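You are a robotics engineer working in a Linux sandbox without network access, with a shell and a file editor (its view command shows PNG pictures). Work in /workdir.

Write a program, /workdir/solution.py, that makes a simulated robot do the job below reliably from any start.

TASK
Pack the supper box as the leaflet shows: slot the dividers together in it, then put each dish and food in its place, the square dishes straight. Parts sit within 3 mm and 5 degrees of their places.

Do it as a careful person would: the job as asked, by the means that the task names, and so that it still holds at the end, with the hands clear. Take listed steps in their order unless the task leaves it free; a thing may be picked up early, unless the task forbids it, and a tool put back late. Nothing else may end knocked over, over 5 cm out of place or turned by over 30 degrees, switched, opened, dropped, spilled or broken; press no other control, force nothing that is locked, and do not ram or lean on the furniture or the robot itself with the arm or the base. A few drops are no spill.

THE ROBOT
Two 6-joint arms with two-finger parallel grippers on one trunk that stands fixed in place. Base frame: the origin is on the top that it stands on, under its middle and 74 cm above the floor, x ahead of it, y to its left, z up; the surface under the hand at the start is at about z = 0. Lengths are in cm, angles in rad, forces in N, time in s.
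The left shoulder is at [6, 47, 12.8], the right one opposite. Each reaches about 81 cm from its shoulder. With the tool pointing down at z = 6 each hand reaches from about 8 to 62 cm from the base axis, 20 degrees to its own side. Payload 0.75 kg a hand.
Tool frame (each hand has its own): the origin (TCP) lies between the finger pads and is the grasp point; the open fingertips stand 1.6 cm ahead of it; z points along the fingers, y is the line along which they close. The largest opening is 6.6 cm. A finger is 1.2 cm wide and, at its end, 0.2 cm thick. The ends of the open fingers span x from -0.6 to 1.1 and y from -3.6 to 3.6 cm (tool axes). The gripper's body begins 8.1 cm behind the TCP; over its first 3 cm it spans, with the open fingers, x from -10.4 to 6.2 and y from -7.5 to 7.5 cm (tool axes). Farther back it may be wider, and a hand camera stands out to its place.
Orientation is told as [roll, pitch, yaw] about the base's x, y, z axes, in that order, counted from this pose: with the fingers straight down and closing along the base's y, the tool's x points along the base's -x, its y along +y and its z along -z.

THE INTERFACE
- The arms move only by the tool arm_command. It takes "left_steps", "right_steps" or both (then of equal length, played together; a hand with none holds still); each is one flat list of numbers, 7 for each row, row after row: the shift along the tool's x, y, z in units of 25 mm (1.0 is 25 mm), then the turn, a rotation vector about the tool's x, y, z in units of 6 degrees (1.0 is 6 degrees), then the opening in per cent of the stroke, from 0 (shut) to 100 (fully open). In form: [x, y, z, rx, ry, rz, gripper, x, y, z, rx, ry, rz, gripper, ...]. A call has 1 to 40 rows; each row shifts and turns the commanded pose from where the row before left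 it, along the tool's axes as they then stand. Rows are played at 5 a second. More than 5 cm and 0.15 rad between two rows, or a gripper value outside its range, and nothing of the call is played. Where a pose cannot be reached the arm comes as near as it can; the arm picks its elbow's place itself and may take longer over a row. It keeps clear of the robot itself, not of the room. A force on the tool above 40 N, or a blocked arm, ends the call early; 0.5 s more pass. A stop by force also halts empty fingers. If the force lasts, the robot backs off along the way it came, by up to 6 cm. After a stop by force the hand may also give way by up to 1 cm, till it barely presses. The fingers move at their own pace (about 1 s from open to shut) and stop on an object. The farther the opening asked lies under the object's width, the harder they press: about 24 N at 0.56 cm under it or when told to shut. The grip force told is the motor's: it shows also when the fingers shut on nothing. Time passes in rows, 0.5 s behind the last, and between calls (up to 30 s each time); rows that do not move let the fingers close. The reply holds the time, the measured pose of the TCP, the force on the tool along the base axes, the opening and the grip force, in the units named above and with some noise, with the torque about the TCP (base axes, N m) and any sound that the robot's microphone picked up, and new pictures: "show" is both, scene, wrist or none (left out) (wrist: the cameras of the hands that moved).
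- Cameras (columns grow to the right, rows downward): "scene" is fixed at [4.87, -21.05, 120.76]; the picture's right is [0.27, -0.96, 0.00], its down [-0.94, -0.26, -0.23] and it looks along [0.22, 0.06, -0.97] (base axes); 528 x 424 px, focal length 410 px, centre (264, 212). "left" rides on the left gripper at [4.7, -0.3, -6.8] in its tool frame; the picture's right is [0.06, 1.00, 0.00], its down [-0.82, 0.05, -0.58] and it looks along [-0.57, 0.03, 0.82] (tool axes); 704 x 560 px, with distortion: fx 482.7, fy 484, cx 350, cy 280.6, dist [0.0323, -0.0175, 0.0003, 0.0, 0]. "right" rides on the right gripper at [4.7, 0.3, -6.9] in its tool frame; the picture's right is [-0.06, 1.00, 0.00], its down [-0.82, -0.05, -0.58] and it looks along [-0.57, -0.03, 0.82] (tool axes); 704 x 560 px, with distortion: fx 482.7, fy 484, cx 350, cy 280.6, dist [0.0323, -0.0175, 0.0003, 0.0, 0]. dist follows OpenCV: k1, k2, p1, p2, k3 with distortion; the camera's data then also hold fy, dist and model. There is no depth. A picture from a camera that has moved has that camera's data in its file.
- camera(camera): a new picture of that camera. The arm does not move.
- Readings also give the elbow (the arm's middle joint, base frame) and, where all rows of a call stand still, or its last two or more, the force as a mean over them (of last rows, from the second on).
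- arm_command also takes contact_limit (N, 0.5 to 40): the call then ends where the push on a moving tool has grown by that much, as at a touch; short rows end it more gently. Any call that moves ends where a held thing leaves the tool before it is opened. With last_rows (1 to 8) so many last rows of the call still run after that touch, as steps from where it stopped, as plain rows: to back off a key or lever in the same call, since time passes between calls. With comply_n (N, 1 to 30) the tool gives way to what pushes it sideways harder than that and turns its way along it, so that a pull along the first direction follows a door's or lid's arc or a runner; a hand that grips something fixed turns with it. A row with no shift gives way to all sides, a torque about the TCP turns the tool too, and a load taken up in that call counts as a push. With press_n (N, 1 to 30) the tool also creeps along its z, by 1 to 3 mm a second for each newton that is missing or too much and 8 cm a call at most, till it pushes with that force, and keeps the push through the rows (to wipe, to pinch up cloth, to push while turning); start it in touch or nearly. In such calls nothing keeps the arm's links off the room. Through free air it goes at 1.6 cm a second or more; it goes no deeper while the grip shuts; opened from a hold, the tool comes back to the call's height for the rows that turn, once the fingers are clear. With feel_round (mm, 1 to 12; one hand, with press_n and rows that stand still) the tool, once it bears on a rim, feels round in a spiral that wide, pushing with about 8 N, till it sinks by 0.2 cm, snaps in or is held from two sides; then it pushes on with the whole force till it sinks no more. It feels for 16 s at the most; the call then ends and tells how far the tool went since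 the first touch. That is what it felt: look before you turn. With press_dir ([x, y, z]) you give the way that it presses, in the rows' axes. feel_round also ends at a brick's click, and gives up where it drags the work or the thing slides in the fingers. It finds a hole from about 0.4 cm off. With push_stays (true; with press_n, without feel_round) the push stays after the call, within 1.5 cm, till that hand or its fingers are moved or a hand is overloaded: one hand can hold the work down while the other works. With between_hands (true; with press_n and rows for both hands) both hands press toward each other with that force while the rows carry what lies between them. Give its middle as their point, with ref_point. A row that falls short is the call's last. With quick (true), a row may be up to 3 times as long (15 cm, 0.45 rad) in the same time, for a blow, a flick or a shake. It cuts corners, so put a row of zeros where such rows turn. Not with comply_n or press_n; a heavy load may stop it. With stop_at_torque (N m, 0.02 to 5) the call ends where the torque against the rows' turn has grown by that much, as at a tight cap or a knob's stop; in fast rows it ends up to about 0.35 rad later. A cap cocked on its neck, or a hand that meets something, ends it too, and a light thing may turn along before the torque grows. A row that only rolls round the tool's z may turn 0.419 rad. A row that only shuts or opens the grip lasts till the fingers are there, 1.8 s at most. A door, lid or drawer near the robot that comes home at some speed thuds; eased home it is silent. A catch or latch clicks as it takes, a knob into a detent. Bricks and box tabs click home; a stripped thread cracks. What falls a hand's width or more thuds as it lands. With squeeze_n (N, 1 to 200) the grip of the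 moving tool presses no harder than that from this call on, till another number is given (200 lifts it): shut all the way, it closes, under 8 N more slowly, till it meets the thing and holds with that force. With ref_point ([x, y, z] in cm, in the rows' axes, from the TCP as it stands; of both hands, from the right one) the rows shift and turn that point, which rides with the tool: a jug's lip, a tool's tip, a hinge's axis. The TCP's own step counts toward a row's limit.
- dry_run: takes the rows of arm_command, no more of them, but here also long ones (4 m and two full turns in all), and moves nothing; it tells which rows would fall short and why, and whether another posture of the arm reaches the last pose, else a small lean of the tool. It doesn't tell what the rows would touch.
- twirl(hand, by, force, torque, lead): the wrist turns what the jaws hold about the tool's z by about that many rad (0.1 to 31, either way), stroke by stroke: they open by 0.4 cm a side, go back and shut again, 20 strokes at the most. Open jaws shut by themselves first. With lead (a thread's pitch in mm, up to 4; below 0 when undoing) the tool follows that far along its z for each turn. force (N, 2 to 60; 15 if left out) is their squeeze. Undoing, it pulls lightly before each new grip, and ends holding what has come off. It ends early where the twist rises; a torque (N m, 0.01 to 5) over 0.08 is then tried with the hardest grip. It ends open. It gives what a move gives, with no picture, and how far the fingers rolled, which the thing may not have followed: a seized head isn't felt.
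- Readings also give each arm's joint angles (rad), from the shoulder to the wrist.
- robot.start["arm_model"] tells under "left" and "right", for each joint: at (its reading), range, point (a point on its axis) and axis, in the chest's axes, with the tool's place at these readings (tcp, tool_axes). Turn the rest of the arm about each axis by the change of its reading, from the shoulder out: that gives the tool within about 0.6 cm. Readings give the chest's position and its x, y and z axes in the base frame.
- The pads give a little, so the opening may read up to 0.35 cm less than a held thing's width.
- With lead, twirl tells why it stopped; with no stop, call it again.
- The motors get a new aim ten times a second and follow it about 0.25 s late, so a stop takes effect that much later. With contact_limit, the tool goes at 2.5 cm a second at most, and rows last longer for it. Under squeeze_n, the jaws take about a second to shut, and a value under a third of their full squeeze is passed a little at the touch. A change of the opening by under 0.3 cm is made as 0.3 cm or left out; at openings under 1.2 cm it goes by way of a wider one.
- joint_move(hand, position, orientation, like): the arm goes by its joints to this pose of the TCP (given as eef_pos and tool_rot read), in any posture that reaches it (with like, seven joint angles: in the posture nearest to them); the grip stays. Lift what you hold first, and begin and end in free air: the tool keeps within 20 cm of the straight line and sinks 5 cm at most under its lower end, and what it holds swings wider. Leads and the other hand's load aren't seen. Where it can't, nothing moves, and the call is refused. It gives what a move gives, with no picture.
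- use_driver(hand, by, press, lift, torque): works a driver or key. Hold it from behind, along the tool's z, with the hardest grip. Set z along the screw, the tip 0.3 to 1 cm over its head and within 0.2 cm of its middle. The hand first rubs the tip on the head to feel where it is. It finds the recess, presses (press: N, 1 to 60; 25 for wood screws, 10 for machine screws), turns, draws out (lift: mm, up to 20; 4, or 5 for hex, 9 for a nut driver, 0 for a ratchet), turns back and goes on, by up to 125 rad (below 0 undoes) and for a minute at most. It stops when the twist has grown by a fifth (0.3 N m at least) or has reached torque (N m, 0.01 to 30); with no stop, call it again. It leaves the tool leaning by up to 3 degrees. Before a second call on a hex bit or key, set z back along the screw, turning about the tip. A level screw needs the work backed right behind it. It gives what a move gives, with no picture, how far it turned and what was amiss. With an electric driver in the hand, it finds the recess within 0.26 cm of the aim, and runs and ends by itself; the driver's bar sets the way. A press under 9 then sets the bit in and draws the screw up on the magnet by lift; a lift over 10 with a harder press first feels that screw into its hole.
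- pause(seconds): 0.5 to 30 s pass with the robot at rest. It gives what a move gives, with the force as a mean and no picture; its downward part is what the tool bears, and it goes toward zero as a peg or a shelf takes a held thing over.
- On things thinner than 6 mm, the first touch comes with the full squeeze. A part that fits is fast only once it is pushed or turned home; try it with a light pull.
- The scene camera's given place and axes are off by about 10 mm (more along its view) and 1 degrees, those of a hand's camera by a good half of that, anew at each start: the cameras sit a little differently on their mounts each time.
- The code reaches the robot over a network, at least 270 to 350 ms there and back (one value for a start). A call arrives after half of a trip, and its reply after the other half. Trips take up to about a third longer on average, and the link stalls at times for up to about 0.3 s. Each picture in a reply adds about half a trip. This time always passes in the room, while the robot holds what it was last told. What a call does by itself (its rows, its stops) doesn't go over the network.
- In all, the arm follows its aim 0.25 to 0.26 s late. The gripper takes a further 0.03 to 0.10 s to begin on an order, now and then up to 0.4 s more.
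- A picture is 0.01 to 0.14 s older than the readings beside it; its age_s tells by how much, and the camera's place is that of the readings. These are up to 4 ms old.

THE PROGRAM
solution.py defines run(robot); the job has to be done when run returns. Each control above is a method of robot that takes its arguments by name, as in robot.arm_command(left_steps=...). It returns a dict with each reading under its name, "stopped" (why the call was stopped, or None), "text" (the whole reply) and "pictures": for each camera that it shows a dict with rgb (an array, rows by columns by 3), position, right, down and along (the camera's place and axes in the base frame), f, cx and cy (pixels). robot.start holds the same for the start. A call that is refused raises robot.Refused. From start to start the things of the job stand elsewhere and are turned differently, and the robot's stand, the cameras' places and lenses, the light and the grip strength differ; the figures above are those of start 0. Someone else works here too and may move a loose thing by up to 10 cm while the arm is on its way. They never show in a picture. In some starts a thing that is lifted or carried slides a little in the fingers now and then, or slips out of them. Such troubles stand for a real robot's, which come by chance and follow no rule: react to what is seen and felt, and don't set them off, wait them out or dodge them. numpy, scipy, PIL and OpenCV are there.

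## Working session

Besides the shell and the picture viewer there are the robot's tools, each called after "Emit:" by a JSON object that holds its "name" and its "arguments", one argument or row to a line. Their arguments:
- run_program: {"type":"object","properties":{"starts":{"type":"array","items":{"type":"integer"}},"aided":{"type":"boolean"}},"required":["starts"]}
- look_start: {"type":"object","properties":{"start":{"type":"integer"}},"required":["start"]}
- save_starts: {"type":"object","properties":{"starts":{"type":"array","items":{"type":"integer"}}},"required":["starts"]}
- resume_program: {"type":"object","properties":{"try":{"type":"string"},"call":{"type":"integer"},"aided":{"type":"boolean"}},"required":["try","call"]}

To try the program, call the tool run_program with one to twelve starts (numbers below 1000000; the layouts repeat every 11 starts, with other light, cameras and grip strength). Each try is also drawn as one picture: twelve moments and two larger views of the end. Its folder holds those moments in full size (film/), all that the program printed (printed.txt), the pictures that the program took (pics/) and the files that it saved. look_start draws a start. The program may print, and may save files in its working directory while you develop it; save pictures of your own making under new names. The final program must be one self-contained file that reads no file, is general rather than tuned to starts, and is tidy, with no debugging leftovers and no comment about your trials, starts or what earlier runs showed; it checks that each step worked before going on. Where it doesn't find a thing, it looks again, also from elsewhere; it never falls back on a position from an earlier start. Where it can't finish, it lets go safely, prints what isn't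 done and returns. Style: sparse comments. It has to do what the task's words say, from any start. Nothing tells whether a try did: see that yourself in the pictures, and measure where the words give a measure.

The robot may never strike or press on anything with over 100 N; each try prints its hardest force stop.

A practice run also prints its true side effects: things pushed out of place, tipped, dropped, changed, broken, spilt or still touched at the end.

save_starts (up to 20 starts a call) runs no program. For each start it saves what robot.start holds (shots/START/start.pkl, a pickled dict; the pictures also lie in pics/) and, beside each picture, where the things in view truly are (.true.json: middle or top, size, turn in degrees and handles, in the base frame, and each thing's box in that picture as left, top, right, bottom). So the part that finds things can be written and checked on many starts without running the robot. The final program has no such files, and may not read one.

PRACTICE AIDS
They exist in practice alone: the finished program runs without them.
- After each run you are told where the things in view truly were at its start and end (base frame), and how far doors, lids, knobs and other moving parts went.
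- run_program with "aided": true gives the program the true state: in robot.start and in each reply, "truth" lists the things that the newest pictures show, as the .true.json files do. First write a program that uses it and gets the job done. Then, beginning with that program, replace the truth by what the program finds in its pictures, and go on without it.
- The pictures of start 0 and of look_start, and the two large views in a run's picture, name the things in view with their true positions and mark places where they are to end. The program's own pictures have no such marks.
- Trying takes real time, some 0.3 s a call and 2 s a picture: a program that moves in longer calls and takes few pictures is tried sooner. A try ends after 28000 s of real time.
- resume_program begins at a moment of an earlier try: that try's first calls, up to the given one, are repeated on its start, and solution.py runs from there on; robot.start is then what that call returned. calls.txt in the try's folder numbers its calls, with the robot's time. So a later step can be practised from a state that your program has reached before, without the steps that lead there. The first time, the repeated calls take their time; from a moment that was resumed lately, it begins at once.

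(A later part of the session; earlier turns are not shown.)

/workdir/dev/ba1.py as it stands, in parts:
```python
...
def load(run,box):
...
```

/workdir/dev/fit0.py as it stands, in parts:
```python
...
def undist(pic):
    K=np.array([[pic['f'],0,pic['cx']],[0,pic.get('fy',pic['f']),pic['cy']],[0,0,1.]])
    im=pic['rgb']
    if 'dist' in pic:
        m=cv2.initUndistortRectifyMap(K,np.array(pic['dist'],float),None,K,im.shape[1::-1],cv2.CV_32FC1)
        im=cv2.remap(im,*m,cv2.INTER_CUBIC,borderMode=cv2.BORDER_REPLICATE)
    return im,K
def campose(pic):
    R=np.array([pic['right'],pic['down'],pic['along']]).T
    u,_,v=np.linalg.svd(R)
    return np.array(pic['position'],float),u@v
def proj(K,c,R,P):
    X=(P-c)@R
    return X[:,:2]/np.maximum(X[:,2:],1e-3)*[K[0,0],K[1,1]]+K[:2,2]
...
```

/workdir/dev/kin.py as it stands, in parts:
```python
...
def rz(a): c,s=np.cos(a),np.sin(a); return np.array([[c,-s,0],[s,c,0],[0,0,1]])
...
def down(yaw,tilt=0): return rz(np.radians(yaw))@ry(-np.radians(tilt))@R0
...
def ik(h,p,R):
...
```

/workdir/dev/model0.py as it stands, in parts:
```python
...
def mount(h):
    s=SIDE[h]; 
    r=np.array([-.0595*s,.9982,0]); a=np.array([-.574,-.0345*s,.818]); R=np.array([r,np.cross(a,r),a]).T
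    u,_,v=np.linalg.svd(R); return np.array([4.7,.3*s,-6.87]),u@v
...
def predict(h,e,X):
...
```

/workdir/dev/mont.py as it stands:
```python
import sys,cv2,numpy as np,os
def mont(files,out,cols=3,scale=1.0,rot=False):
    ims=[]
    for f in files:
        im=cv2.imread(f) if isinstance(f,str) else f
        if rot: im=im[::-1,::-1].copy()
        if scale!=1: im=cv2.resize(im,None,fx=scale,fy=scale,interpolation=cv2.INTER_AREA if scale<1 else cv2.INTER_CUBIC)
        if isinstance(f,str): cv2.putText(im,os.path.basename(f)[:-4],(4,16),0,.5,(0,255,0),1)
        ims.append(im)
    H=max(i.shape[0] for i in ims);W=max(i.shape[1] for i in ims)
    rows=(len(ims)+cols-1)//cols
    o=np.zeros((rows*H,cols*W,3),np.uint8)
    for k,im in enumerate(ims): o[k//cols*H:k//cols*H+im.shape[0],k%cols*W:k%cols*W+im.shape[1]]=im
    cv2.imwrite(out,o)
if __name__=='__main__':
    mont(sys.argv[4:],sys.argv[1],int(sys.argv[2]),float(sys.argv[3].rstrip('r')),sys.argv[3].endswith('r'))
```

View /workdir/w/a.png

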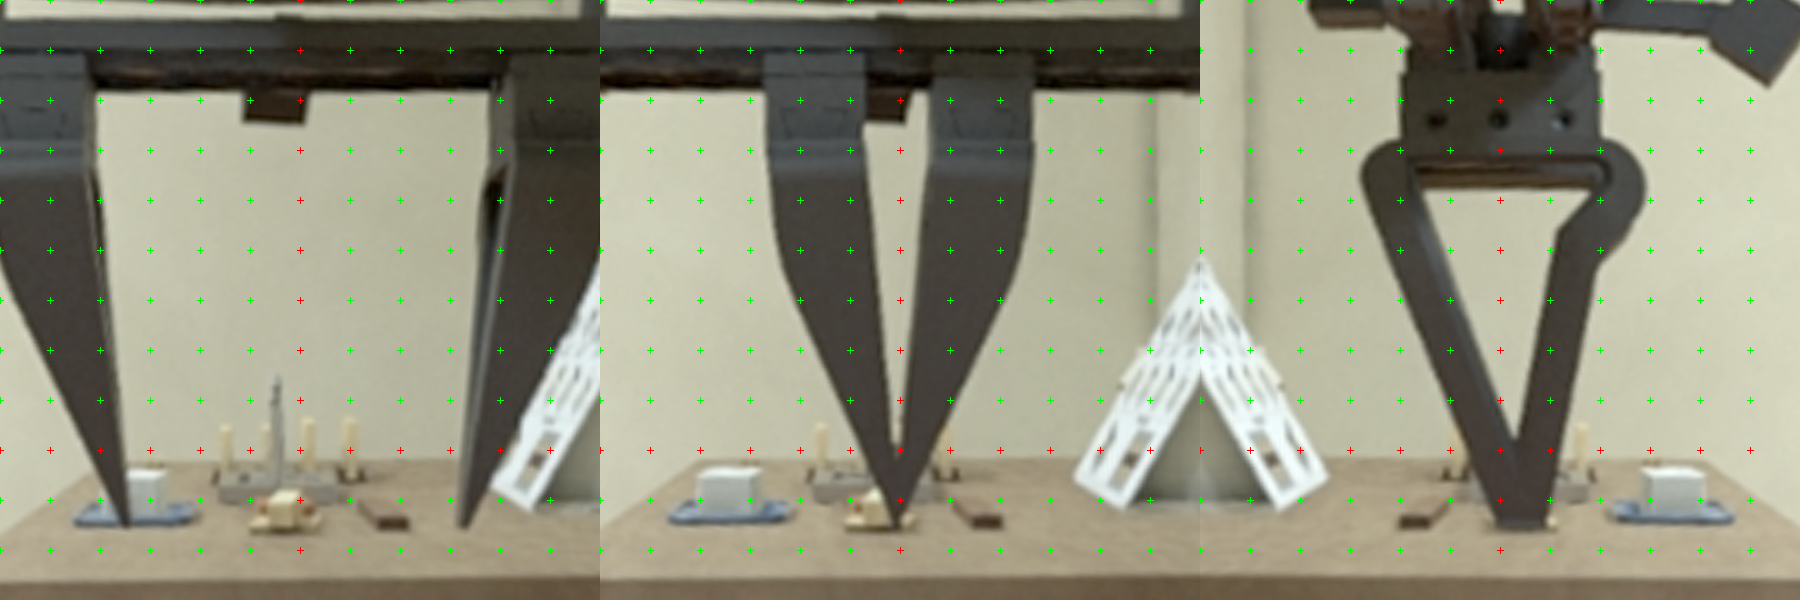

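```bash
cd /workdir; cat > /tmp/a.py <<'E'
import sys; sys.path.insert(0,'/workdir/dev')
from ba1 import *
from mont import mont
cal=pickle.load(open('/workdir/w/cal2.2.pkl','rb'))
ims=[]
def rect(im,K,c,R,o,a,b,W,H,s):
    u,v=np.meshgrid(np.arange(W)/s,np.arange(H)/s); P=np.array(o)+u[...,None]*a+v[...,None]*b
    uv=proj(K,c,R,P.reshape(-1,3)).reshape(u.shape+(2,)).astype(np.float32)
    o=cv2.remap((255*(im[...,::-1]/255.)**.7).astype(np.uint8),uv[...,0],uv[...,1],cv2.INTER_CUBIC)
    for i in range(0,W,s//2):
        for j in range(0,H,s//2): cv2.drawMarker(o,(i,j),(255,255,0) if i%s==0 and j%s==0 else (0,255,0),0,5,1)
    return o
cand=[]
for run,box in(('004_start8',(23.1,7.2,-7)),('004_start6',(35.4,-6.4,-82))):
    L=pickle.load(open(f'/workdir/runs/{run}/log.pkl','rb')); Rb=rz(np.radians(box[2])); pb=np.array([box[0],box[1],0])
    for e in L:
        if e['tag']!='box': continue
        h=e['h']; c,R=campose(e['pic']); pm,Rm=mount(h); Rt=R@Rm.T
        c,R=predict(h,dict(q=ik(h,c-Rt@pm,Rt),tau=np.zeros(6),dir=np.zeros(6)),cal[run,h]); c,R=Rb.T@(c-pb),Rb.T@R
        K=np.array([[482.7,0,350],[0,484,280.6],[0,0,1]])
        for name,p,n in[('L',(x,y*9,2),(0,y,0)) for x in(-4.5,4.5) for y in(-1,1)]+[('S',(x*13.5,0,2),(x,0,0)) for x in(-1,1)]:
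            p=np.array(p,float);n=np.array(n,float); uv=proj(K,c,R,p[None])[0]; d=p-c; t=np.cross([0,0,1],n)
            if name=='L' and t@p<0: t=-t
            if 230<uv[0]<500 and 60<uv[1]<500 or (40<uv[0]<660 and 30<uv[1]<150): cand.append((name,d@n,d@t,-d[2],e,c,R,p,n,t))
for name in'LS':
    C=sorted([k for k in cand if k[0]==name and k[1]>.6*k[3]],key=lambda k:abs(k[2])*3+np.hypot(k[1],k[3]))[:2]
    for k in C:
        print(k[:4]); im,K=undist(k[4]['pic']); p,n,t=k[7:]
        for dn in(0,.5): ims.append(rect(im,K,k[5],k[6],p-2*t-n*dn+[0,0,3],t,np.array([0,0,-1.]),320,440,80))
    C=sorted([k for k in cand if k[0]==name],key=lambda k:abs(k[2])*2+abs(k[1])*2+k[3])[:2]
    for k in C:
        print(k[:4]); im,K=undist(k[4]['pic']); p,n,t=k[7:]
        ims.append(rect(im,K,k[5],k[6],p-2*t+n*2+[0,0,2],t,-n,320,440,80))
mont(ims,'/workdir/w/a.png',6,1)
E
python /tmp/a.py
```

```text
('L', np.float64(14.495969992514716), np.float64(0.8304984683750263), np.float64(21.72392286167552))
('L', np.float64(17.989195218374856), np.float64(-0.6553837705199435), np.float64(20.297672104689234))
('L', np.float64(0.9490913479466592), np.float64(-0.6675441509900759), np.float64(23.888870979214527))
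('L', np.float64(3.5040300074852846), np.float64(0.8304984683750263), np.float64(21.72392286167552))
('S', np.float64(16.625074856644996), np.float64(-0.3848078922774133), np.float64(27.096235749833625))
('S', np.float64(18.244748899931945), np.float64(-0.8183878592669427), np.float64(27.024503801763903))
('S', np.float64(-1.6480871383369102), np.float64(-4.171351563449125), np.float64(20.29603320270686))
('S', np.float64(2.3761291685659813), np.float64(-2.439778320254585), np.float64(25.4309178380272))
```

View /workdir/w/a.png

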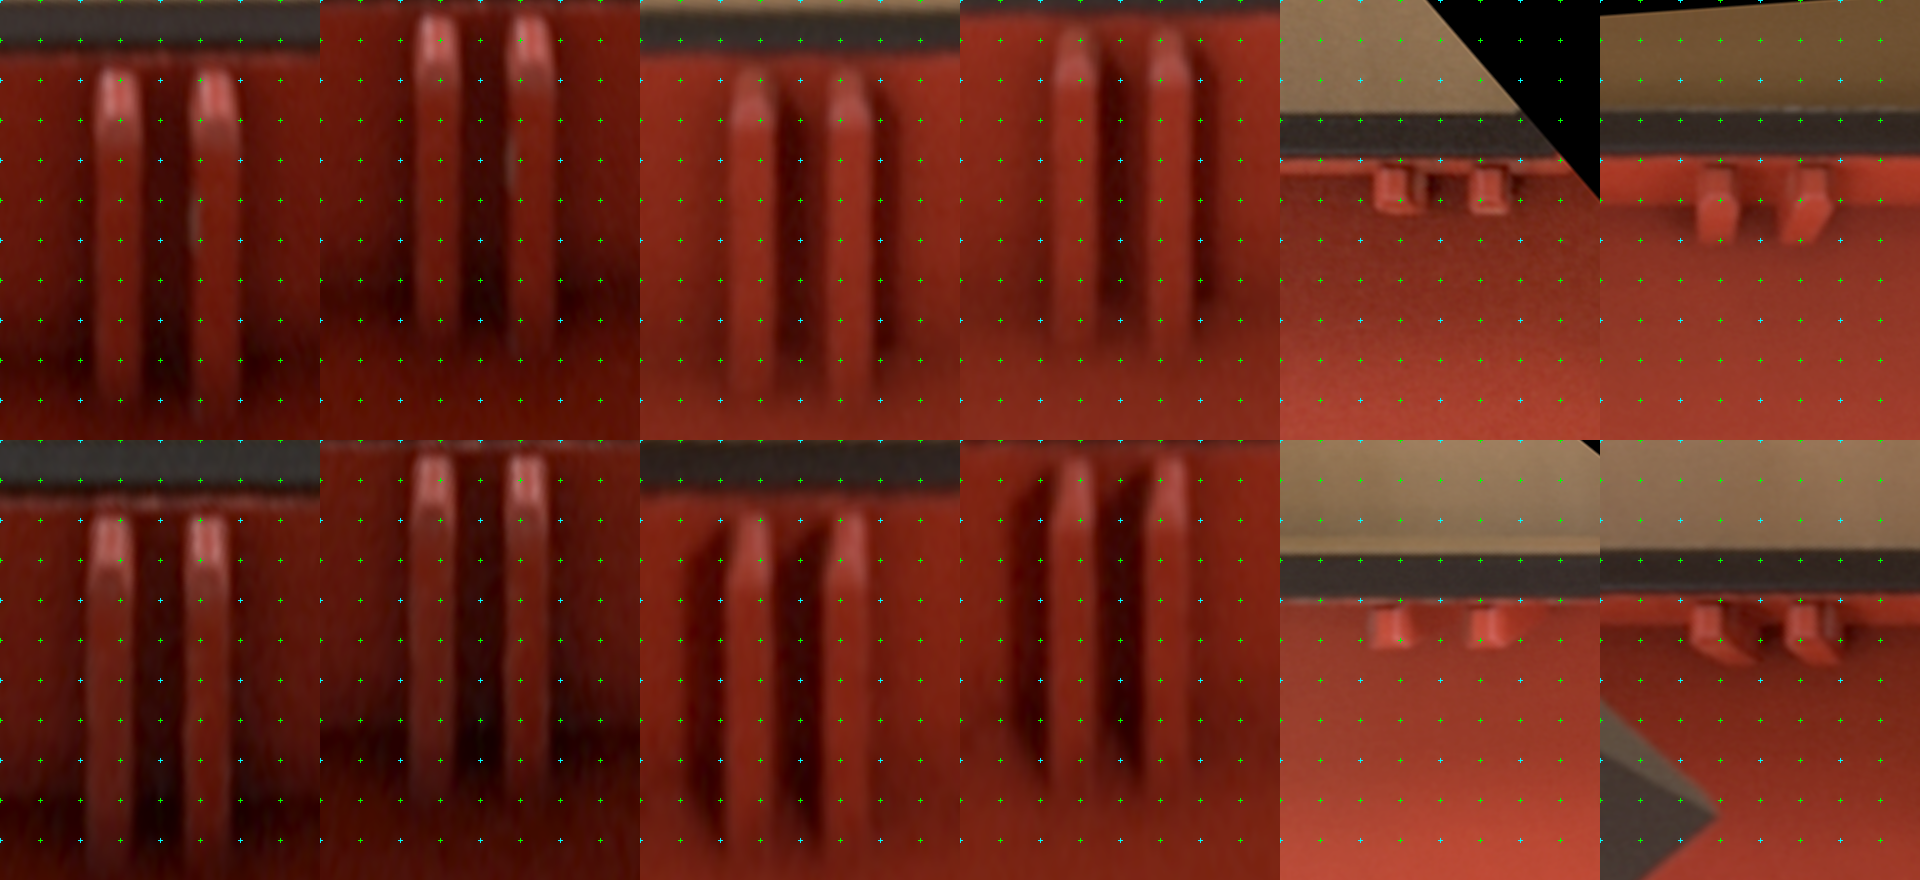

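```bash
mkdir -p /workdir/src; cd /workdir/src; cat > 10_geometry.py <<'E'
"""Packs the supper box: dividers, then dishes, then foods, as the leaflet shows.

Each arm first calibrates its joints and its camera on the rim of the box. Things are then
found by colour, located by fitting their outlines, and checked after they are put down.
Lengths are in cm, angles in rad, poses are 4 x 4 matrices; the table top is z = 0.
"""
import itertools
from dataclasses import dataclass, field

import cv2
import numpy as np
from scipy.optimize import least_squares
from scipy.spatial.transform import Rotation

DEG = np.pi / 180
X, Y, Z = range(3)


class Trouble(Exception):
    """A step did not work out."""


# ---------------------------------------------------------------- geometry

def shift(x=0.0, y=0.0, z=0.0):
    pose = np.eye(4)
    pose[:3, 3] = x, y, z
    return pose


def turn(axis, angle):
    """Rotation about a coordinate axis, for one angle or an array of them."""
    i, j = (axis + 1) % 3, (axis + 2) % 3
    pose = np.zeros(np.shape(angle) + (4, 4))
    pose[..., axis, axis] = pose[..., 3, 3] = 1
    pose[..., i, i] = pose[..., j, j] = np.cos(angle)
    pose[..., j, i] = np.sin(angle)
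    pose[..., i, j] = -pose[..., j, i]
    return pose


def motion(step):
    """The pose of a shift and a rotation vector."""
    pose = shift(*step[:3])
    pose[:3, :3] = cv2.Rodrigues(np.array(step[3:], float))[0]
    return pose


def inverse(pose):
    return np.linalg.inv(pose)


def offset(start, end):
    """The shift and rotation vector that lead from start to end, in the axes of start."""
    step = inverse(start) @ end
    return np.r_[step[:3, 3], Rotation.from_matrix(step[:3, :3]).as_rotvec()]


def moved(pose, points):
    return points @ np.swapaxes(pose[..., :3, :3], -1, -2) + pose[..., None, :3, 3]


def flat(x, y, yaw, z=0.0):
    return shift(x, y, z) @ turn(Z, yaw)


def heading(pose):
    return np.arctan2(pose[1, 0], pose[0, 0])


def lean(pose):
    return np.arccos(np.clip(pose[2, 2], -1, 1))


def length(vectors):
    return np.linalg.norm(vectors, axis=-1)


def unit(vectors):
    return vectors / np.maximum(length(vectors), 1e-9)[..., None]


def grid(*axes):
    return np.array(list(itertools.product(*axes)), float)


def corners(size):
    return grid(*[(-s / 2, s / 2) for s in size])

E
cat > 20_arm.py <<'E'

# ---------------------------------------------------------------- arm

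# The tool frame used here has its origin between the fingertips.
TIP = shift(0.36, 0, 1.55)
UPPER_ARM, FOREARM, WRIST = (5.96, 0, 30.0), 30.0, 19.97
JOINT_LOW = np.array([-2.9, -1.3, 0.42, -1.6, 0.25, -2.95])
JOINT_HIGH = np.array([2.9, 1.16, 2.75, 1.6, 2.1, 2.95])
DEAD_BAND = np.array([0.12, 0.65, 0.38, 0.16, 0.18, 0.14]) * DEG
ROW_UNITS = np.array([2.5] * 3 + [6 * DEG] * 3)
FULL_OPENING = 6.6
PARKED = np.array([0.0, -0.55, 2.0, 0.0, 1.45, 0.0])

# One finger as cross-sections: z, least and most x, inner and outer y from the pad.
FINGER = np.array([[0.0, -0.51, 0.5, 0.0, 0.17], [-5.2, -2.37, 1.52, 0.51, 2.47],
                   [-6.0, -2.7, 2.2, 0.58, 2.6], [-7.2, -3.15, 2.55, 0.65, 2.7]])
# Rail, camera, motor and bracket of the gripper as balls: x, y, z, radius.
GRIPPER = np.array([(-0.4, y, -11.8, 2.6) for y in np.linspace(-5.8, 5.8, 5)]
                   + [(-0.4, y, -8.8, 2.2) for y in (-4.4, -2, 2, 4.4)]
                   + [(4.8, 0, -9.4, 1.4), (2.6, 0, -10.2, 1.2), (-8.2, 0, -14.6, 3.2), (-4.5, 0, -15.5, 2.2),
                      (-0.4, 0, -15.5, 3.4), (-0.4, 0, -19, 3.6), (-0.4, 0, -22, 4.2)])


def links(joints):
    """Upper arm, forearm and TCP as seen from the shoulder."""
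    q = np.moveaxis(joints, -1, 0)
    upper = turn(Z, q[0]) @ turn(Y, q[1])
    fore = upper @ shift(*UPPER_ARM) @ turn(Y, q[2])
    tcp = fore @ shift(z=FOREARM) @ turn(Z, q[3]) @ turn(Y, q[4]) @ turn(Z, q[5]) @ shift(z=WRIST)
    return upper, fore, tcp


def joints_for(tcp):
    wrist = tcp[..., :3, 3] - WRIST * tcp[..., :3, 2]
    upper, crook = np.hypot(UPPER_ARM[0], UPPER_ARM[2]), np.arctan2(UPPER_ARM[0], UPPER_ARM[2])
    bend = np.arccos(np.clip((length(wrist) ** 2 - upper ** 2 - FOREARM ** 2) / (2 * upper * FOREARM), -1, 1))
    waist = np.arctan2(wrist[..., 1], wrist[..., 0])
    shoulder = (np.arctan2(length(wrist[..., :2]), wrist[..., 2]) - crook
                - np.arctan2(FOREARM * np.sin(bend), upper + FOREARM * np.cos(bend)))
    rest = turn(Y, -shoulder - bend - crook) @ turn(Z, -waist) @ tcp
    return np.stack([waist, shoulder, bend + crook, np.arctan2(rest[..., 1, 2], rest[..., 0, 2]),
                     np.arccos(np.clip(rest[..., 2, 2], -1, 1)), np.arctan2(rest[..., 2, 1], -rest[..., 2, 0])], -1)


def within_limits(joints):
    return ((joints > JOINT_LOW) & (joints < JOINT_HIGH)).all(-1)


def pointing(yaw, tilt=0.0):
    """Fingers down, then tipped about their closing axis toward the heading yaw."""
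    return turn(Z, yaw) @ turn(Y, np.pi - tilt)


def finger_points(opening, side, depths):
    x0, x1, y0, y1 = (np.interp(depths, -FINGER[:, 0], column) for column in FINGER.T[1:])
    return np.vstack([np.c_[x, side * (opening / 2 + y), -np.asarray(depths)] for x in (x0, x1) for y in (y0, y1)])


class Arm:
    """One arm with its camera. Its joints have friction, so each is led beyond its goal."""

    def __init__(self, robot, name):
        self.robot, self.name = robot, name
        self.shoulder = shift(6, 47 if name == 'left' else -47, 12.8)
        self.read(robot.start)
        picture = robot.start['pictures'][name]
        camera = shift(*picture['position'])
        camera[:3, :3] = Rotation.from_matrix(np.c_[picture['right'], picture['down'], picture['along']]).as_matrix()
        self.given_mount = inverse(self.tcp @ TIP) @ camera
        self.lens = np.array([[picture['f'], 0, picture['cx']], [0, picture['fy'], picture['cy']], [0, 0, 1]])
        self.size = picture['rgb'].shape[1::-1]
        self.undistortion = cv2.initUndistortRectifyMap(self.lens, np.array(picture['dist'], float), None,
                                                        self.lens, self.size, cv2.CV_32FC1)
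        self.set_errors(np.zeros(18))
        self.aim, self.sag, self.way = self.tcp, np.zeros(6), np.zeros(6)
        self.jaws = self.opening
        self.held = self.hold = None

    def set_errors(self, errors):
        """Joint zeros, the stand and the camera mount, six numbers each."""
        self.errors = errors
        self.base = self.shoulder @ motion(errors[6:12])
        self.mount = motion(errors[12:]) @ self.given_mount

    def read(self, reply):
        self.reply = reply
        self.tcp = shift(*reply[self.name + '_eef_pos']) @ np.diag([-1.0, 1, -1, 1])
        self.tcp[:3, :3] = Rotation.from_euler('xyz', reply[self.name + '_tool_rot']).as_matrix() @ self.tcp[:3, :3]
        self.joints = joints_for(inverse(self.shoulder) @ self.tcp)
        self.opening = reply[self.name + '_opening']

    def tool(self, joints=None):
        """Where the fingertips truly are at these readings."""
        return self.base @ links((self.joints if joints is None else joints) + self.errors[:6])[2] @ TIP

    def solve(self, tool):
        return joints_for(inverse(self.base) @ tool @ inverse(TIP)) - self.errors[:6]

    def balls(self, joints, opening):
        """Centres and radii of balls that cover the arm and its fingers."""
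        upper, fore, tcp = (self.base @ link for link in links(joints + self.errors[:6]))
        along = np.linspace(0.15, 1, 6)[:, None]
        fingers = np.vstack([finger_points(opening, side, np.linspace(0, 7.2, 13)) for side in (1, -1)])
        centres = np.concatenate([moved(tcp @ TIP, np.vstack([fingers, GRIPPER[:, :3]])),
                                  moved(fore, along * [0, 0, FOREARM]), moved(upper, along * UPPER_ARM)], -2)
        return centres, np.r_[np.zeros(len(fingers)), GRIPPER[:, 3], np.full(12, 4.5)]

    def play(self, aims, **options):
        """Sends joint aims as rows; tells whether all of them were played."""
        rows = []
        for joints in aims:
            row = np.round(offset(self.aim, self.shoulder @ links(joints)[2]) / ROW_UNITS, 2)
            self.aim = self.aim @ motion(row * ROW_UNITS)
            rows.append([*row.tolist(), round(float(np.clip(self.jaws / FULL_OPENING, 0, 1)) * 100, 1)])
        for first in range(0, len(rows), 40):
            self.read(self.robot.arm_command(**{self.name + '_steps': sum(rows[first:first + 40], [])}, **options))
            if self.reply['stopped']:
                self.aim, self.way = self.tcp, np.zeros(6)
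                return False
        return True

    def aimed(self):
        return joints_for(inverse(self.shoulder) @ self.aim)

    def follow(self, path, pace=3.0, learn=True, **options):
        """Goes through the joint positions of path at pace cm a row."""
        aims, here, last = [], self.joints, self.aimed()
        for goal in path:
            active = np.abs(goal - here) > 0.01 * DEG
            self.way = np.where(active, np.sign(goal - here), self.way)
            here, aim = goal, np.where(active, goal + self.sag + self.way * DEAD_BAND, last)
            fine = links(np.linspace(last, aim, 21))[2]
            travel = length(np.diff(fine[:, :3, 3], axis=0)).max() * 20 / pace
            swing = length(np.diff(fine[:, :3, :3], axis=0).reshape(20, 9)).max() * 20 / np.sqrt(2) / 0.135
            aims += list(np.linspace(last, aim, int(max(travel, swing)) + 2)[1:])
            last = aim
        done = self.play(aims, **options)
        if done and learn:
            self.sag = np.where(active, self.aimed() - self.joints - self.way * DEAD_BAND, self.sag)
        return done

    def slide(self, tool, pace=1.2, **options):
        """Goes to tool on a straight line."""
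        start = self.tool()
        step = offset(start, tool)
        parts = int(max(length(step[:3]) / 1.5, length(step[3:]) / 0.1)) + 1
        path = self.solve(np.array([start @ motion(step * k / parts) for k in range(1, parts + 1)]))
        if np.abs(np.diff(np.vstack([self.joints, path]), axis=0)).max() > 0.6:
            raise Trouble(f'the {self.name} arm has no straight way')
        return self.follow(path, pace, **options)

    def settle(self, tool, slack=0.06, tries=8):
        """Corrects the joints until the fingertips are at tool; tells whether they are."""
        goal = self.solve(tool)
        for _ in range(tries):
            miss = offset(self.tool(), tool)
            if length(miss[:3]) < slack and length(miss[3:]) < slack / 15:
                return True
            levers = np.array([length(self.tool(self.joints + step)[:3, 3] - self.tool()[:3, 3]) * 100
                               for step in np.eye(6) / 100])
            off = np.abs(goal - self.joints) * np.maximum(levers, 15) > slack / 2.5
            if not self.follow([self.joints + 0.8 * off * (goal - self.joints)]):
                break
        return False

    def set_jaws(self, opening, squeeze=200):
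        self.jaws = opening
        self.play([self.aimed()], squeeze_n=squeeze)

    def picture(self):
        self.way = np.zeros(6)
        self.play([self.joints + self.sag], show='wrist')
        return View(self, self.reply['pictures'][self.name]['rgb'])

E
cat > /workdir/dev/rec.py <<'E'
"""dev wrapper: records calls and replies"""
import pickle, numpy as np, cv2, time, os
def pack(r):
    r=dict(r); r['pictures']={k:{**p,'rgb':cv2.imencode('.png',p['rgb'])[1]} for k,p in (r.get('pictures') or {}).items()}; return r
def unpack(r):
    r=dict(r); r['pictures']={k:{**p,'rgb':cv2.imdecode(p['rgb'],1)} for k,p in r['pictures'].items()}; return r
class Rec:
    def __init__(s,robot,name='rec.pkl'):
        s.robot=robot; s.start=robot.start; s.Refused=robot.Refused; s.f=open(name,'wb'); s.n=0; s.truth={}; s.note(robot.start)
        pickle.dump(('start',{},pack(robot.start)),s.f)
    def note(s,r):
        s.last=r
        for t in r.get('truth') or []: s.truth[t['name']]=t
    def __getattr__(s,name):
        if name.startswith('__'): raise AttributeError(name)
        def call(**k):
            r=getattr(s.robot,name)(**k); s.n+=1; s.note(r); pickle.dump((name,k,pack(r)),s.f); s.f.flush(); return r
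        return call
def load(path):
    out=[]
    with open(path,'rb') as f:
        while True:
            try: out.append(pickle.load(f))
            except (EOFError,pickle.UnpicklingError): return out
class End(BaseException): pass
class Replay:
    class Refused(Exception): pass
    def __init__(s,path,strict=True):
        s.L=load(path); s.start=unpack(s.L[0][2]); s.n=0; s.strict=strict; s.truth={}; s.note(s.start)
    note=Rec.note
    def __getattr__(s,name):
        if name.startswith('__'): raise AttributeError(name)
        def call(**k):
            s.n+=1
            if s.n>=len(s.L): raise End('end of record')
            nm,kk,r=s.L[s.n]
            if nm!=name or set(kk)!=set(k): raise End(f'diverged at {s.n}: {name} {list(k)} vs {nm} {list(kk)}')
            if s.strict:
                for a in k:
                    if a.endswith('_steps') and (len(k[a])!=len(kk[a]) or np.abs(np.array(k[a])-kk[a]).max()>.15): raise End(f'rows differ at {s.n}')
            r=unpack(r); s.note(r); return r
        return call
E
cat > /workdir/dev/build.sh <<'E'
#!/bin/sh
cd /workdir; cat src/*.py > dev/sol.py
E
chmod +x /workdir/dev/build.sh; /workdir/dev/build.sh; cat > /workdir/solution.py <<'E'
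import sys; sys.path.insert(0,'/workdir/dev')
from sol import *
from rec import Rec
import pickle
def run(robot):
    robot=Rec(robot); rng=np.random.default_rng(1); log=[]
    a=Arm(robot,'left')
    for k in range(14):
        r=rng.uniform(35,58); az=rng.uniform(-.7,.2)
        T=shift(6+r*np.cos(az),47+r*np.sin(az),16)@pointing(az+rng.uniform(-1.5,1.5),rng.uniform(-.1,.2))
        if T[0,3]>48: T[0,3]=48
        a.follow([a.solve(shift(z=4)@T)]); a.slide(shift(z=.5)@T); E=[offset(T,a.tool())]; a.slide(T); E.append(offset(T,a.tool()))
        n=robot.n; ok=a.settle(T,.05,10); n=robot.n-n; E.append(offset(T,a.tool()))
        if k%2: a.way=np.zeros(6); a.play([a.joints+a.sag])
        a.read(robot.pause(seconds=3)); E.append(offset(T,a.tool()))
        a.slide(shift(z=-.5)@T); E.append(offset(shift(z=-.5)@T,a.tool()))
        a.slide(shift(z=-3.5)@T); E.append(offset(shift(z=-3.5)@T,a.tool()))
        print(k,ok,n,' | '.join(' '.join('%5.2f'%v for v in e[:3])+' %.2f'%(length(e[3:])/DEG) for e in E))
    r=robot.arm_command(left_steps=[0,0,0,0,0,0,100],show='wrist'); print(list(r['pictures']),r['text'][-300:])
E
```

```text
(no output)
```

Emit:
{"name": "run_program", "arguments": {
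  "starts": [0,5],
  "aided": true
}}

```text
start 0: the program ran to its end; ended at 300 s after 216 calls; force stops 0; side effects: none; picture: runs/009_start0/film.png
truly, at the start (base frame, cm): lacquer supper box middle [37.7, -15.2, 2.2], turned -67.0 degrees; long divider middle [43.3, 18.2, 2.4], turned -99.0 degrees; short divider middle [34.5, 19.6, 2.4], turned -99.0 degrees; short divider middle [38.9, 18.9, 2.4], turned -99.0 degrees; little blue bowl middle [11.2, 3.5, 1.3], turned -157.0 degrees; square white dish middle [3.3, 16.6, 0.9], turned 41.0 degrees; square green dish middle [17.5, 17.6, 0.9], turned -172.0 degrees; simmered radish round middle [49.9, -35.9, 1.6], turned -104.0 degrees; grilled salmon piece middle [47.9, -42.1, 1.2], turned 10.0 degrees; rolled omelette slice middle [29.3, -63.6, 1.2], turned 1.0 degrees; moulded rice cake middle [20.5, -58.0, 1.9], turned 84.0 degrees; lidded soy pot middle [35.1, -45.0, 3.7], turned 158.0 degrees; pink bean sweet middle [42.5, -61.2, 1.6], turned -164.0 degrees; pickled plums jar middle [68.9, 44.0, 4.3], turned -78.0 degrees; divider rack middle [38.9, 18.9, 0.8], turned -99.0 degrees; rice seasoning jar middle [67.7, 35.0, 4.8], turned -96.0 degrees
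truly, at the end (base frame, cm): lacquer supper box middle [37.7, -15.2, 2.2], turned -67.0 degrees; long divider middle [43.3, 18.2, 2.4], turned -99.0 degrees; short divider middle [34.5, 19.6, 2.4], turned -99.0 degrees; short divider middle [38.9, 18.9, 2.4], turned -99.0 degrees; little blue bowl middle [11.2, 3.5, 1.3], turned -157.0 degrees; square white dish middle [3.3, 16.6, 0.9], turned 41.0 degrees; square green dish middle [17.5, 17.6, 0.9], turned -172.0 degrees; simmered radish round middle [49.9, -35.9, 1.6], turned -104.0 degrees; grilled salmon piece middle [47.9, -42.1, 1.2], turned 10.0 degrees; rolled omelette slice middle [29.3, -63.6, 1.2], turned 1.0 degrees; moulded rice cake middle [20.5, -58.0, 1.9], turned 84.0 degrees; lidded soy pot middle [35.1, -45.0, 3.7], turned 158.0 degrees; pink bean sweet middle [42.5, -61.2, 1.6], turned -164.0 degrees; pickled plums jar middle [68.9, 44.0, 4.3], turned -78.0 degrees; rice seasoning jar middle [67.7, 35.0, 4.8], turned -96.0 degrees; divider rack middle [38.9, 18.9, 0.8], turned -99.0 degrees
| -0.02 -0.03  0.08 0.24 | -0.04 -0.06 -0.07 0.16 | -0.05 -0.14 -0.06 0.09 | -0.04 -0.12 -0.12 0.27 |  0.01  0.09  0.04 0.23
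1 False 10 -0.04 -0.02 -0.64 0.37 | -0.07  0.04 -0.23 0.19 | -0.05 -0.04 -0.07 0.18 |  0.01 -0.01 -0.05 0.05 |  0.08  0.14  0.07 0.36 |  0.04  0.05 -0.05 0.20
2 True 6  0.03 -0.03 -0.37 0.29 | -0.11  0.04 -0.12 0.15 |  0.00 -0.02  0.03 0.09 |  0.10  0.01  0.16 0.23 | -0.02  0.02  0.01 0.13 |  0.18  0.12 -0.06 0.31
3 False 10 -0.18 -0.01 -0.69 0.38 |  0.02  0.05  0.04 0.08 |  0.15 -0.00  0.07 0.39 |  0.12  0.04  0.01 0.39 |  0.01  0.03 -0.12 0.48 | -0.01  0.09 -0.08 0.28
4 False 10  0.01  0.14 -0.71 0.28 | -0.04  0.06  0.01 0.32 | -0.09  0.03 -0.07 0.18 | -0.06 -0.02 -0.07 0.18 |  0.06 -0.06  0.00 0.45 | -0.08  0.09 -0.03 0.18
5 True 3 -0.13  0.10 -0.57 0.59 |  0.09 -0.00  0.20 0.33 | -0.02  0.02 -0.03 0.15 | -0.00 -0.01 -0.02 0.19 | -0.05 -0.01 -0.21 0.33 | -0.14  0.06 -0.00 0.14
6 False 10  0.08  0.01 -0.63 0.10 |  0.03 -0.03  0.04 0.28 | -0.02 -0.08  0.00 0.08 | -0.04 -0.04 -0.15 0.18 | -0.09 -0.05 -0.12 0.49 |  0.02  0.10 -0.17 0.14
7 True 5 -0.06  0.00 -0.59 0.30 |  0.02 -0.09  0.11 0.28 | -0.02 -0.00 -0.01 0.07 | -0.04  0.04 -0.05 0.07 | -0.03  0.01 -0.11 0.16 |  0.09  0.03  0.12 0.22
8 False 10 -0.08 -0.01 -0.60 0.31 | -0.02 -0.13 -0.04 0.20 |  0.07 -0.12  0.03 0.35 |  0.10 -0.11  0.00 0.35 | -0.01  0.05 -0.05 0.16 |  0.11  0.09 -0.02 0.34
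9 False 10 -0.05 -0.15 -0.53 0.36 | -0.09 -0.03 -0.05 0.19 | -0.04  0.06 -0.07 0.02 | -0.04  0.05 -0.08 0.25 | -0.00  0.02  0.06 0.39 |  0.08 -0.03 -0.15 0.21
10 False 10 -0.06  0.05 -0.82 0.40 | -0.01 -0.10  0.08 0.28 | -0.01  0.01  0.13 0.29 | -0.06 -0.00 -0.02 0.13 |  0.01 -0.01 -0.13 0.29 |  0.15 -0.03 -0.33 0.55
11 False 10  0.03  0.07 -0.64 0.14 |  0.04  0.03 -0.14 0.32 |  0.02  0.11  0.05 0.53 | -0.03  0.11 -0.02 0.45 |  0.05 -0.05 -0.00 0.23 | -0.19 -0.03 -0.21 0.29
12 False 10  0.02  0.02 -0.46 0.22 | -0.01 -0.02 -0.05 0.32 | -0.06  0.03 -0.02 0.40 | -0.04  0.08  0.09 0.44 |  0.01  0.04 -0.02 0.12 |  0.04  0.04 -0.04 0.13
13 False 10  0.04 -0.01 -0.58 0.13 | -0.06  0.06  0.00 0.13 |  0.01  0.02  0.08 0.15 |  0.05  0.04  0.08 0.35 | -0.05  0.08 -0.15 0.22 |  0.06 -0.10 -0.05 0.36
['left'] opening: 6.6
right_grip_force: 0.0
right_joint angles: [0.621, -0.293, 0.0, 1.48, -0.003, 1.97, 0.616]
right_elbow: [3.59, -48.71, 43.2]
left joints allow a turn about the tool's z of: [2.094, -3.84]
chest position: [-0.01, 0.01, 12.79]
chest axes: [[1.0, 0.0, 0.0], [0.0, 1.0, 0.0], [0.0, 0.0, 1.0]]

start 5: the program ran to its end; ended at 290 s after 205 calls; force stops 0; side effects: none; picture: runs/009_start5/film.png
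truly, at the start (base frame, cm): lacquer supper box middle [30.0, -14.3, 2.2], turned -84.0 degrees; long divider middle [37.5, 15.8, 2.4], turned -107.0 degrees; short divider middle [28.9, 18.4, 2.4], turned -107.0 degrees; short divider middle [33.2, 17.1, 2.4], turned -107.0 degrees; little blue bowl middle [8.8, 6.1, 1.3], turned -67.0 degrees; square white dish middle [55.8, 8.6, 0.9], turned 78.0 degrees; square green dish middle [16.2, 19.7, 0.9], turned 14.0 degrees; simmered radish round middle [29.7, -62.3, 1.6], turned -46.0 degrees; grilled salmon piece middle [46.3, -20.6, 1.2], turned -51.0 degrees; rolled omelette slice middle [18.2, -33.1, 1.2], turned 30.0 degrees; moulded rice cake middle [45.9, -27.7, 1.9], turned 77.0 degrees; lidded soy pot middle [45.3, -36.4, 2.5], turned 134.0 degrees; pink bean sweet middle [18.7, -41.4, 1.6], turned -163.0 degrees; food board middle [32.4, -46.0, 0.6], turned -90.0 degrees; pickled plums jar middle [68.9, 44.0, 4.3], turned -78.0 degrees; rice seasoning jar middle [67.7, 35.0, 4.8], turned -96.0 degrees
truly, at the end (base frame, cm): lacquer supper box middle [30.0, -14.3, 2.2], turned -84.0 degrees; long divider middle [37.5, 15.8, 2.4], turned -107.0 degrees; short divider middle [28.9, 18.4, 2.4], turned -107.0 degrees; short divider middle [33.2, 17.1, 2.4], turned -107.0 degrees; little blue bowl middle [8.8, 6.1, 1.3], turned -67.0 degrees; square white dish middle [55.8, 8.6, 0.9], turned 78.0 degrees; square green dish middle [16.2, 19.7, 0.9], turned 14.0 degrees; simmered radish round middle [29.7, -62.3, 1.6], turned -46.0 degrees; grilled salmon piece middle [46.3, -20.6, 1.2], turned -51.0 degrees; rolled omelette slice middle [18.2, -33.1, 1.2], turned 30.0 degrees; moulded rice cake middle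 [45.9, -27.7, 1.9], turned 77.0 degrees; lidded soy pot middle [45.3, -36.4, 2.5], turned 134.0 degrees; pink bean sweet middle [18.7, -41.4, 1.6], turned -163.0 degrees; food board middle [32.4, -46.0, 0.6], turned -90.0 degrees; pickled plums jar middle [68.9, 44.0, 4.3], turned -78.0 degrees; rice seasoning jar middle [67.7, 35.0, 4.8], turned -96.0 degrees
|  0.04  0.12 -0.05 0.35 |  0.00 -0.03 -0.00 0.17 |  0.03 -0.10 -0.05 0.19 | -0.01 -0.13  0.02 0.22 | -0.02  0.02 -0.01 0.18
1 False 10 -0.13 -0.11 -0.72 0.67 |  0.09 -0.04 -0.05 0.30 |  0.11 -0.03 -0.03 0.39 |  0.05 -0.05 -0.09 0.27 | -0.06 -0.01  0.10 0.22 | -0.10 -0.10 -0.32 0.38
2 False 10 -0.07  0.06 -0.43 0.51 | -0.08 -0.01 -0.08 0.39 |  0.03  0.01  0.06 0.18 |  0.00  0.03  0.02 0.17 | -0.06  0.02 -0.08 0.13 |  0.02  0.04 -0.21 0.13
3 False 10 -0.23 -0.03 -0.69 0.27 |  0.02 -0.02  0.09 0.54 | -0.05  0.09  0.03 0.59 | -0.01  0.05  0.01 0.26 | -0.06 -0.05  0.03 0.22 |  0.00  0.03 -0.07 0.48
4 False 10 -0.02 -0.02 -0.59 0.22 |  0.04 -0.03  0.06 0.21 | -0.01  0.07 -0.16 0.37 |  0.02  0.03 -0.18 0.37 | -0.08  0.07  0.00 0.18 |  0.03  0.08  0.04 0.31
5 False 10 -0.18  0.08 -0.49 0.50 |  0.04 -0.05  0.12 0.18 |  0.08 -0.02 -0.16 0.33 |  0.03 -0.04 -0.26 0.28 | -0.16 -0.04 -0.02 0.57 |  0.08  0.09 -0.14 0.29
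6 False 10 -0.08  0.01 -0.69 0.58 |  0.01  0.02  0.03 0.47 |  0.13 -0.09  0.21 0.53 |  0.09 -0.10  0.19 0.53 | -0.09  0.02 -0.05 0.34 | -0.06  0.04 -0.19 0.36
7 True 0 -0.18 -0.03 -0.56 0.26 | -0.03  0.01  0.01 0.19 | -0.03  0.01  0.01 0.19 | -0.01  0.05  0.04 0.19 |  0.04  0.06 -0.02 0.19 |  0.03 -0.01  0.01 0.25
8 False 10 -0.13 -0.01 -0.64 0.31 | -0.01 -0.12 -0.01 0.40 | -0.00 -0.06  0.03 0.29 | -0.02 -0.04  0.06 0.29 |  0.10  0.17  0.21 0.17 | -0.16  0.07 -0.00 0.15
9 True 3 -0.08  0.01 -0.52 0.33 |  0.00 -0.05 -0.05 0.35 |  0.02 -0.02  0.02 0.19 |  0.05 -0.03  0.02 0.37 |  0.07  0.06 -0.02 0.21 | -0.06 -0.08 -0.06 0.22
10 False 10 -0.01 -0.08 -0.28 0.14 |  0.01 -0.07 -0.14 0.14 | -0.06 -0.04  0.01 0.21 | -0.08 -0.04  0.01 0.24 |  0.06 -0.01 -0.03 0.21 |  0.03  0.02 -0.08 0.17
11 False 10 -0.45 -0.17 -0.68 0.19 |  0.00 -0.11  0.15 0.23 |  0.06 -0.13 -0.12 0.29 |  0.09 -0.09 -0.14 0.17 | -0.05  0.08  0.08 0.35 | -0.02  0.02 -0.03 0.27
12 True 8 -0.01 -0.06 -0.48 0.55 |  0.00  0.15 -0.02 0.30 | -0.04  0.00 -0.01 0.13 | -0.14 -0.03 -0.21 0.32 | -0.03 -0.06 -0.07 0.42 | -0.06 -0.01 -0.22 0.21
13 False 10  0.01  0.13 -0.59 0.24 |  0.06  0.07  0.11 0.20 |  0.14  0.06  0.01 0.23 |  0.20 -0.02  0.00 0.30 | -0.01  0.05 -0.01 0.25 |  0.01 -0.01 -0.06 0.23
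['left'] ht_opening: 6.59
right_grip_force: 0.0
right_joint angles: [0.175, -0.25, 0.0, 1.782, 0.0, 1.625, 0.173]
right_elbow: [4.42, -47.3, 43.31]
left joints allow a turn about the tool's z of: [2.094, -3.84]
chest position: [0.02, 0.01, 12.8]
chest axes: [[1.0, 0.0, 0.0], [0.0, 1.0, 0.0], [0.0, 0.0, 1.0]]
```

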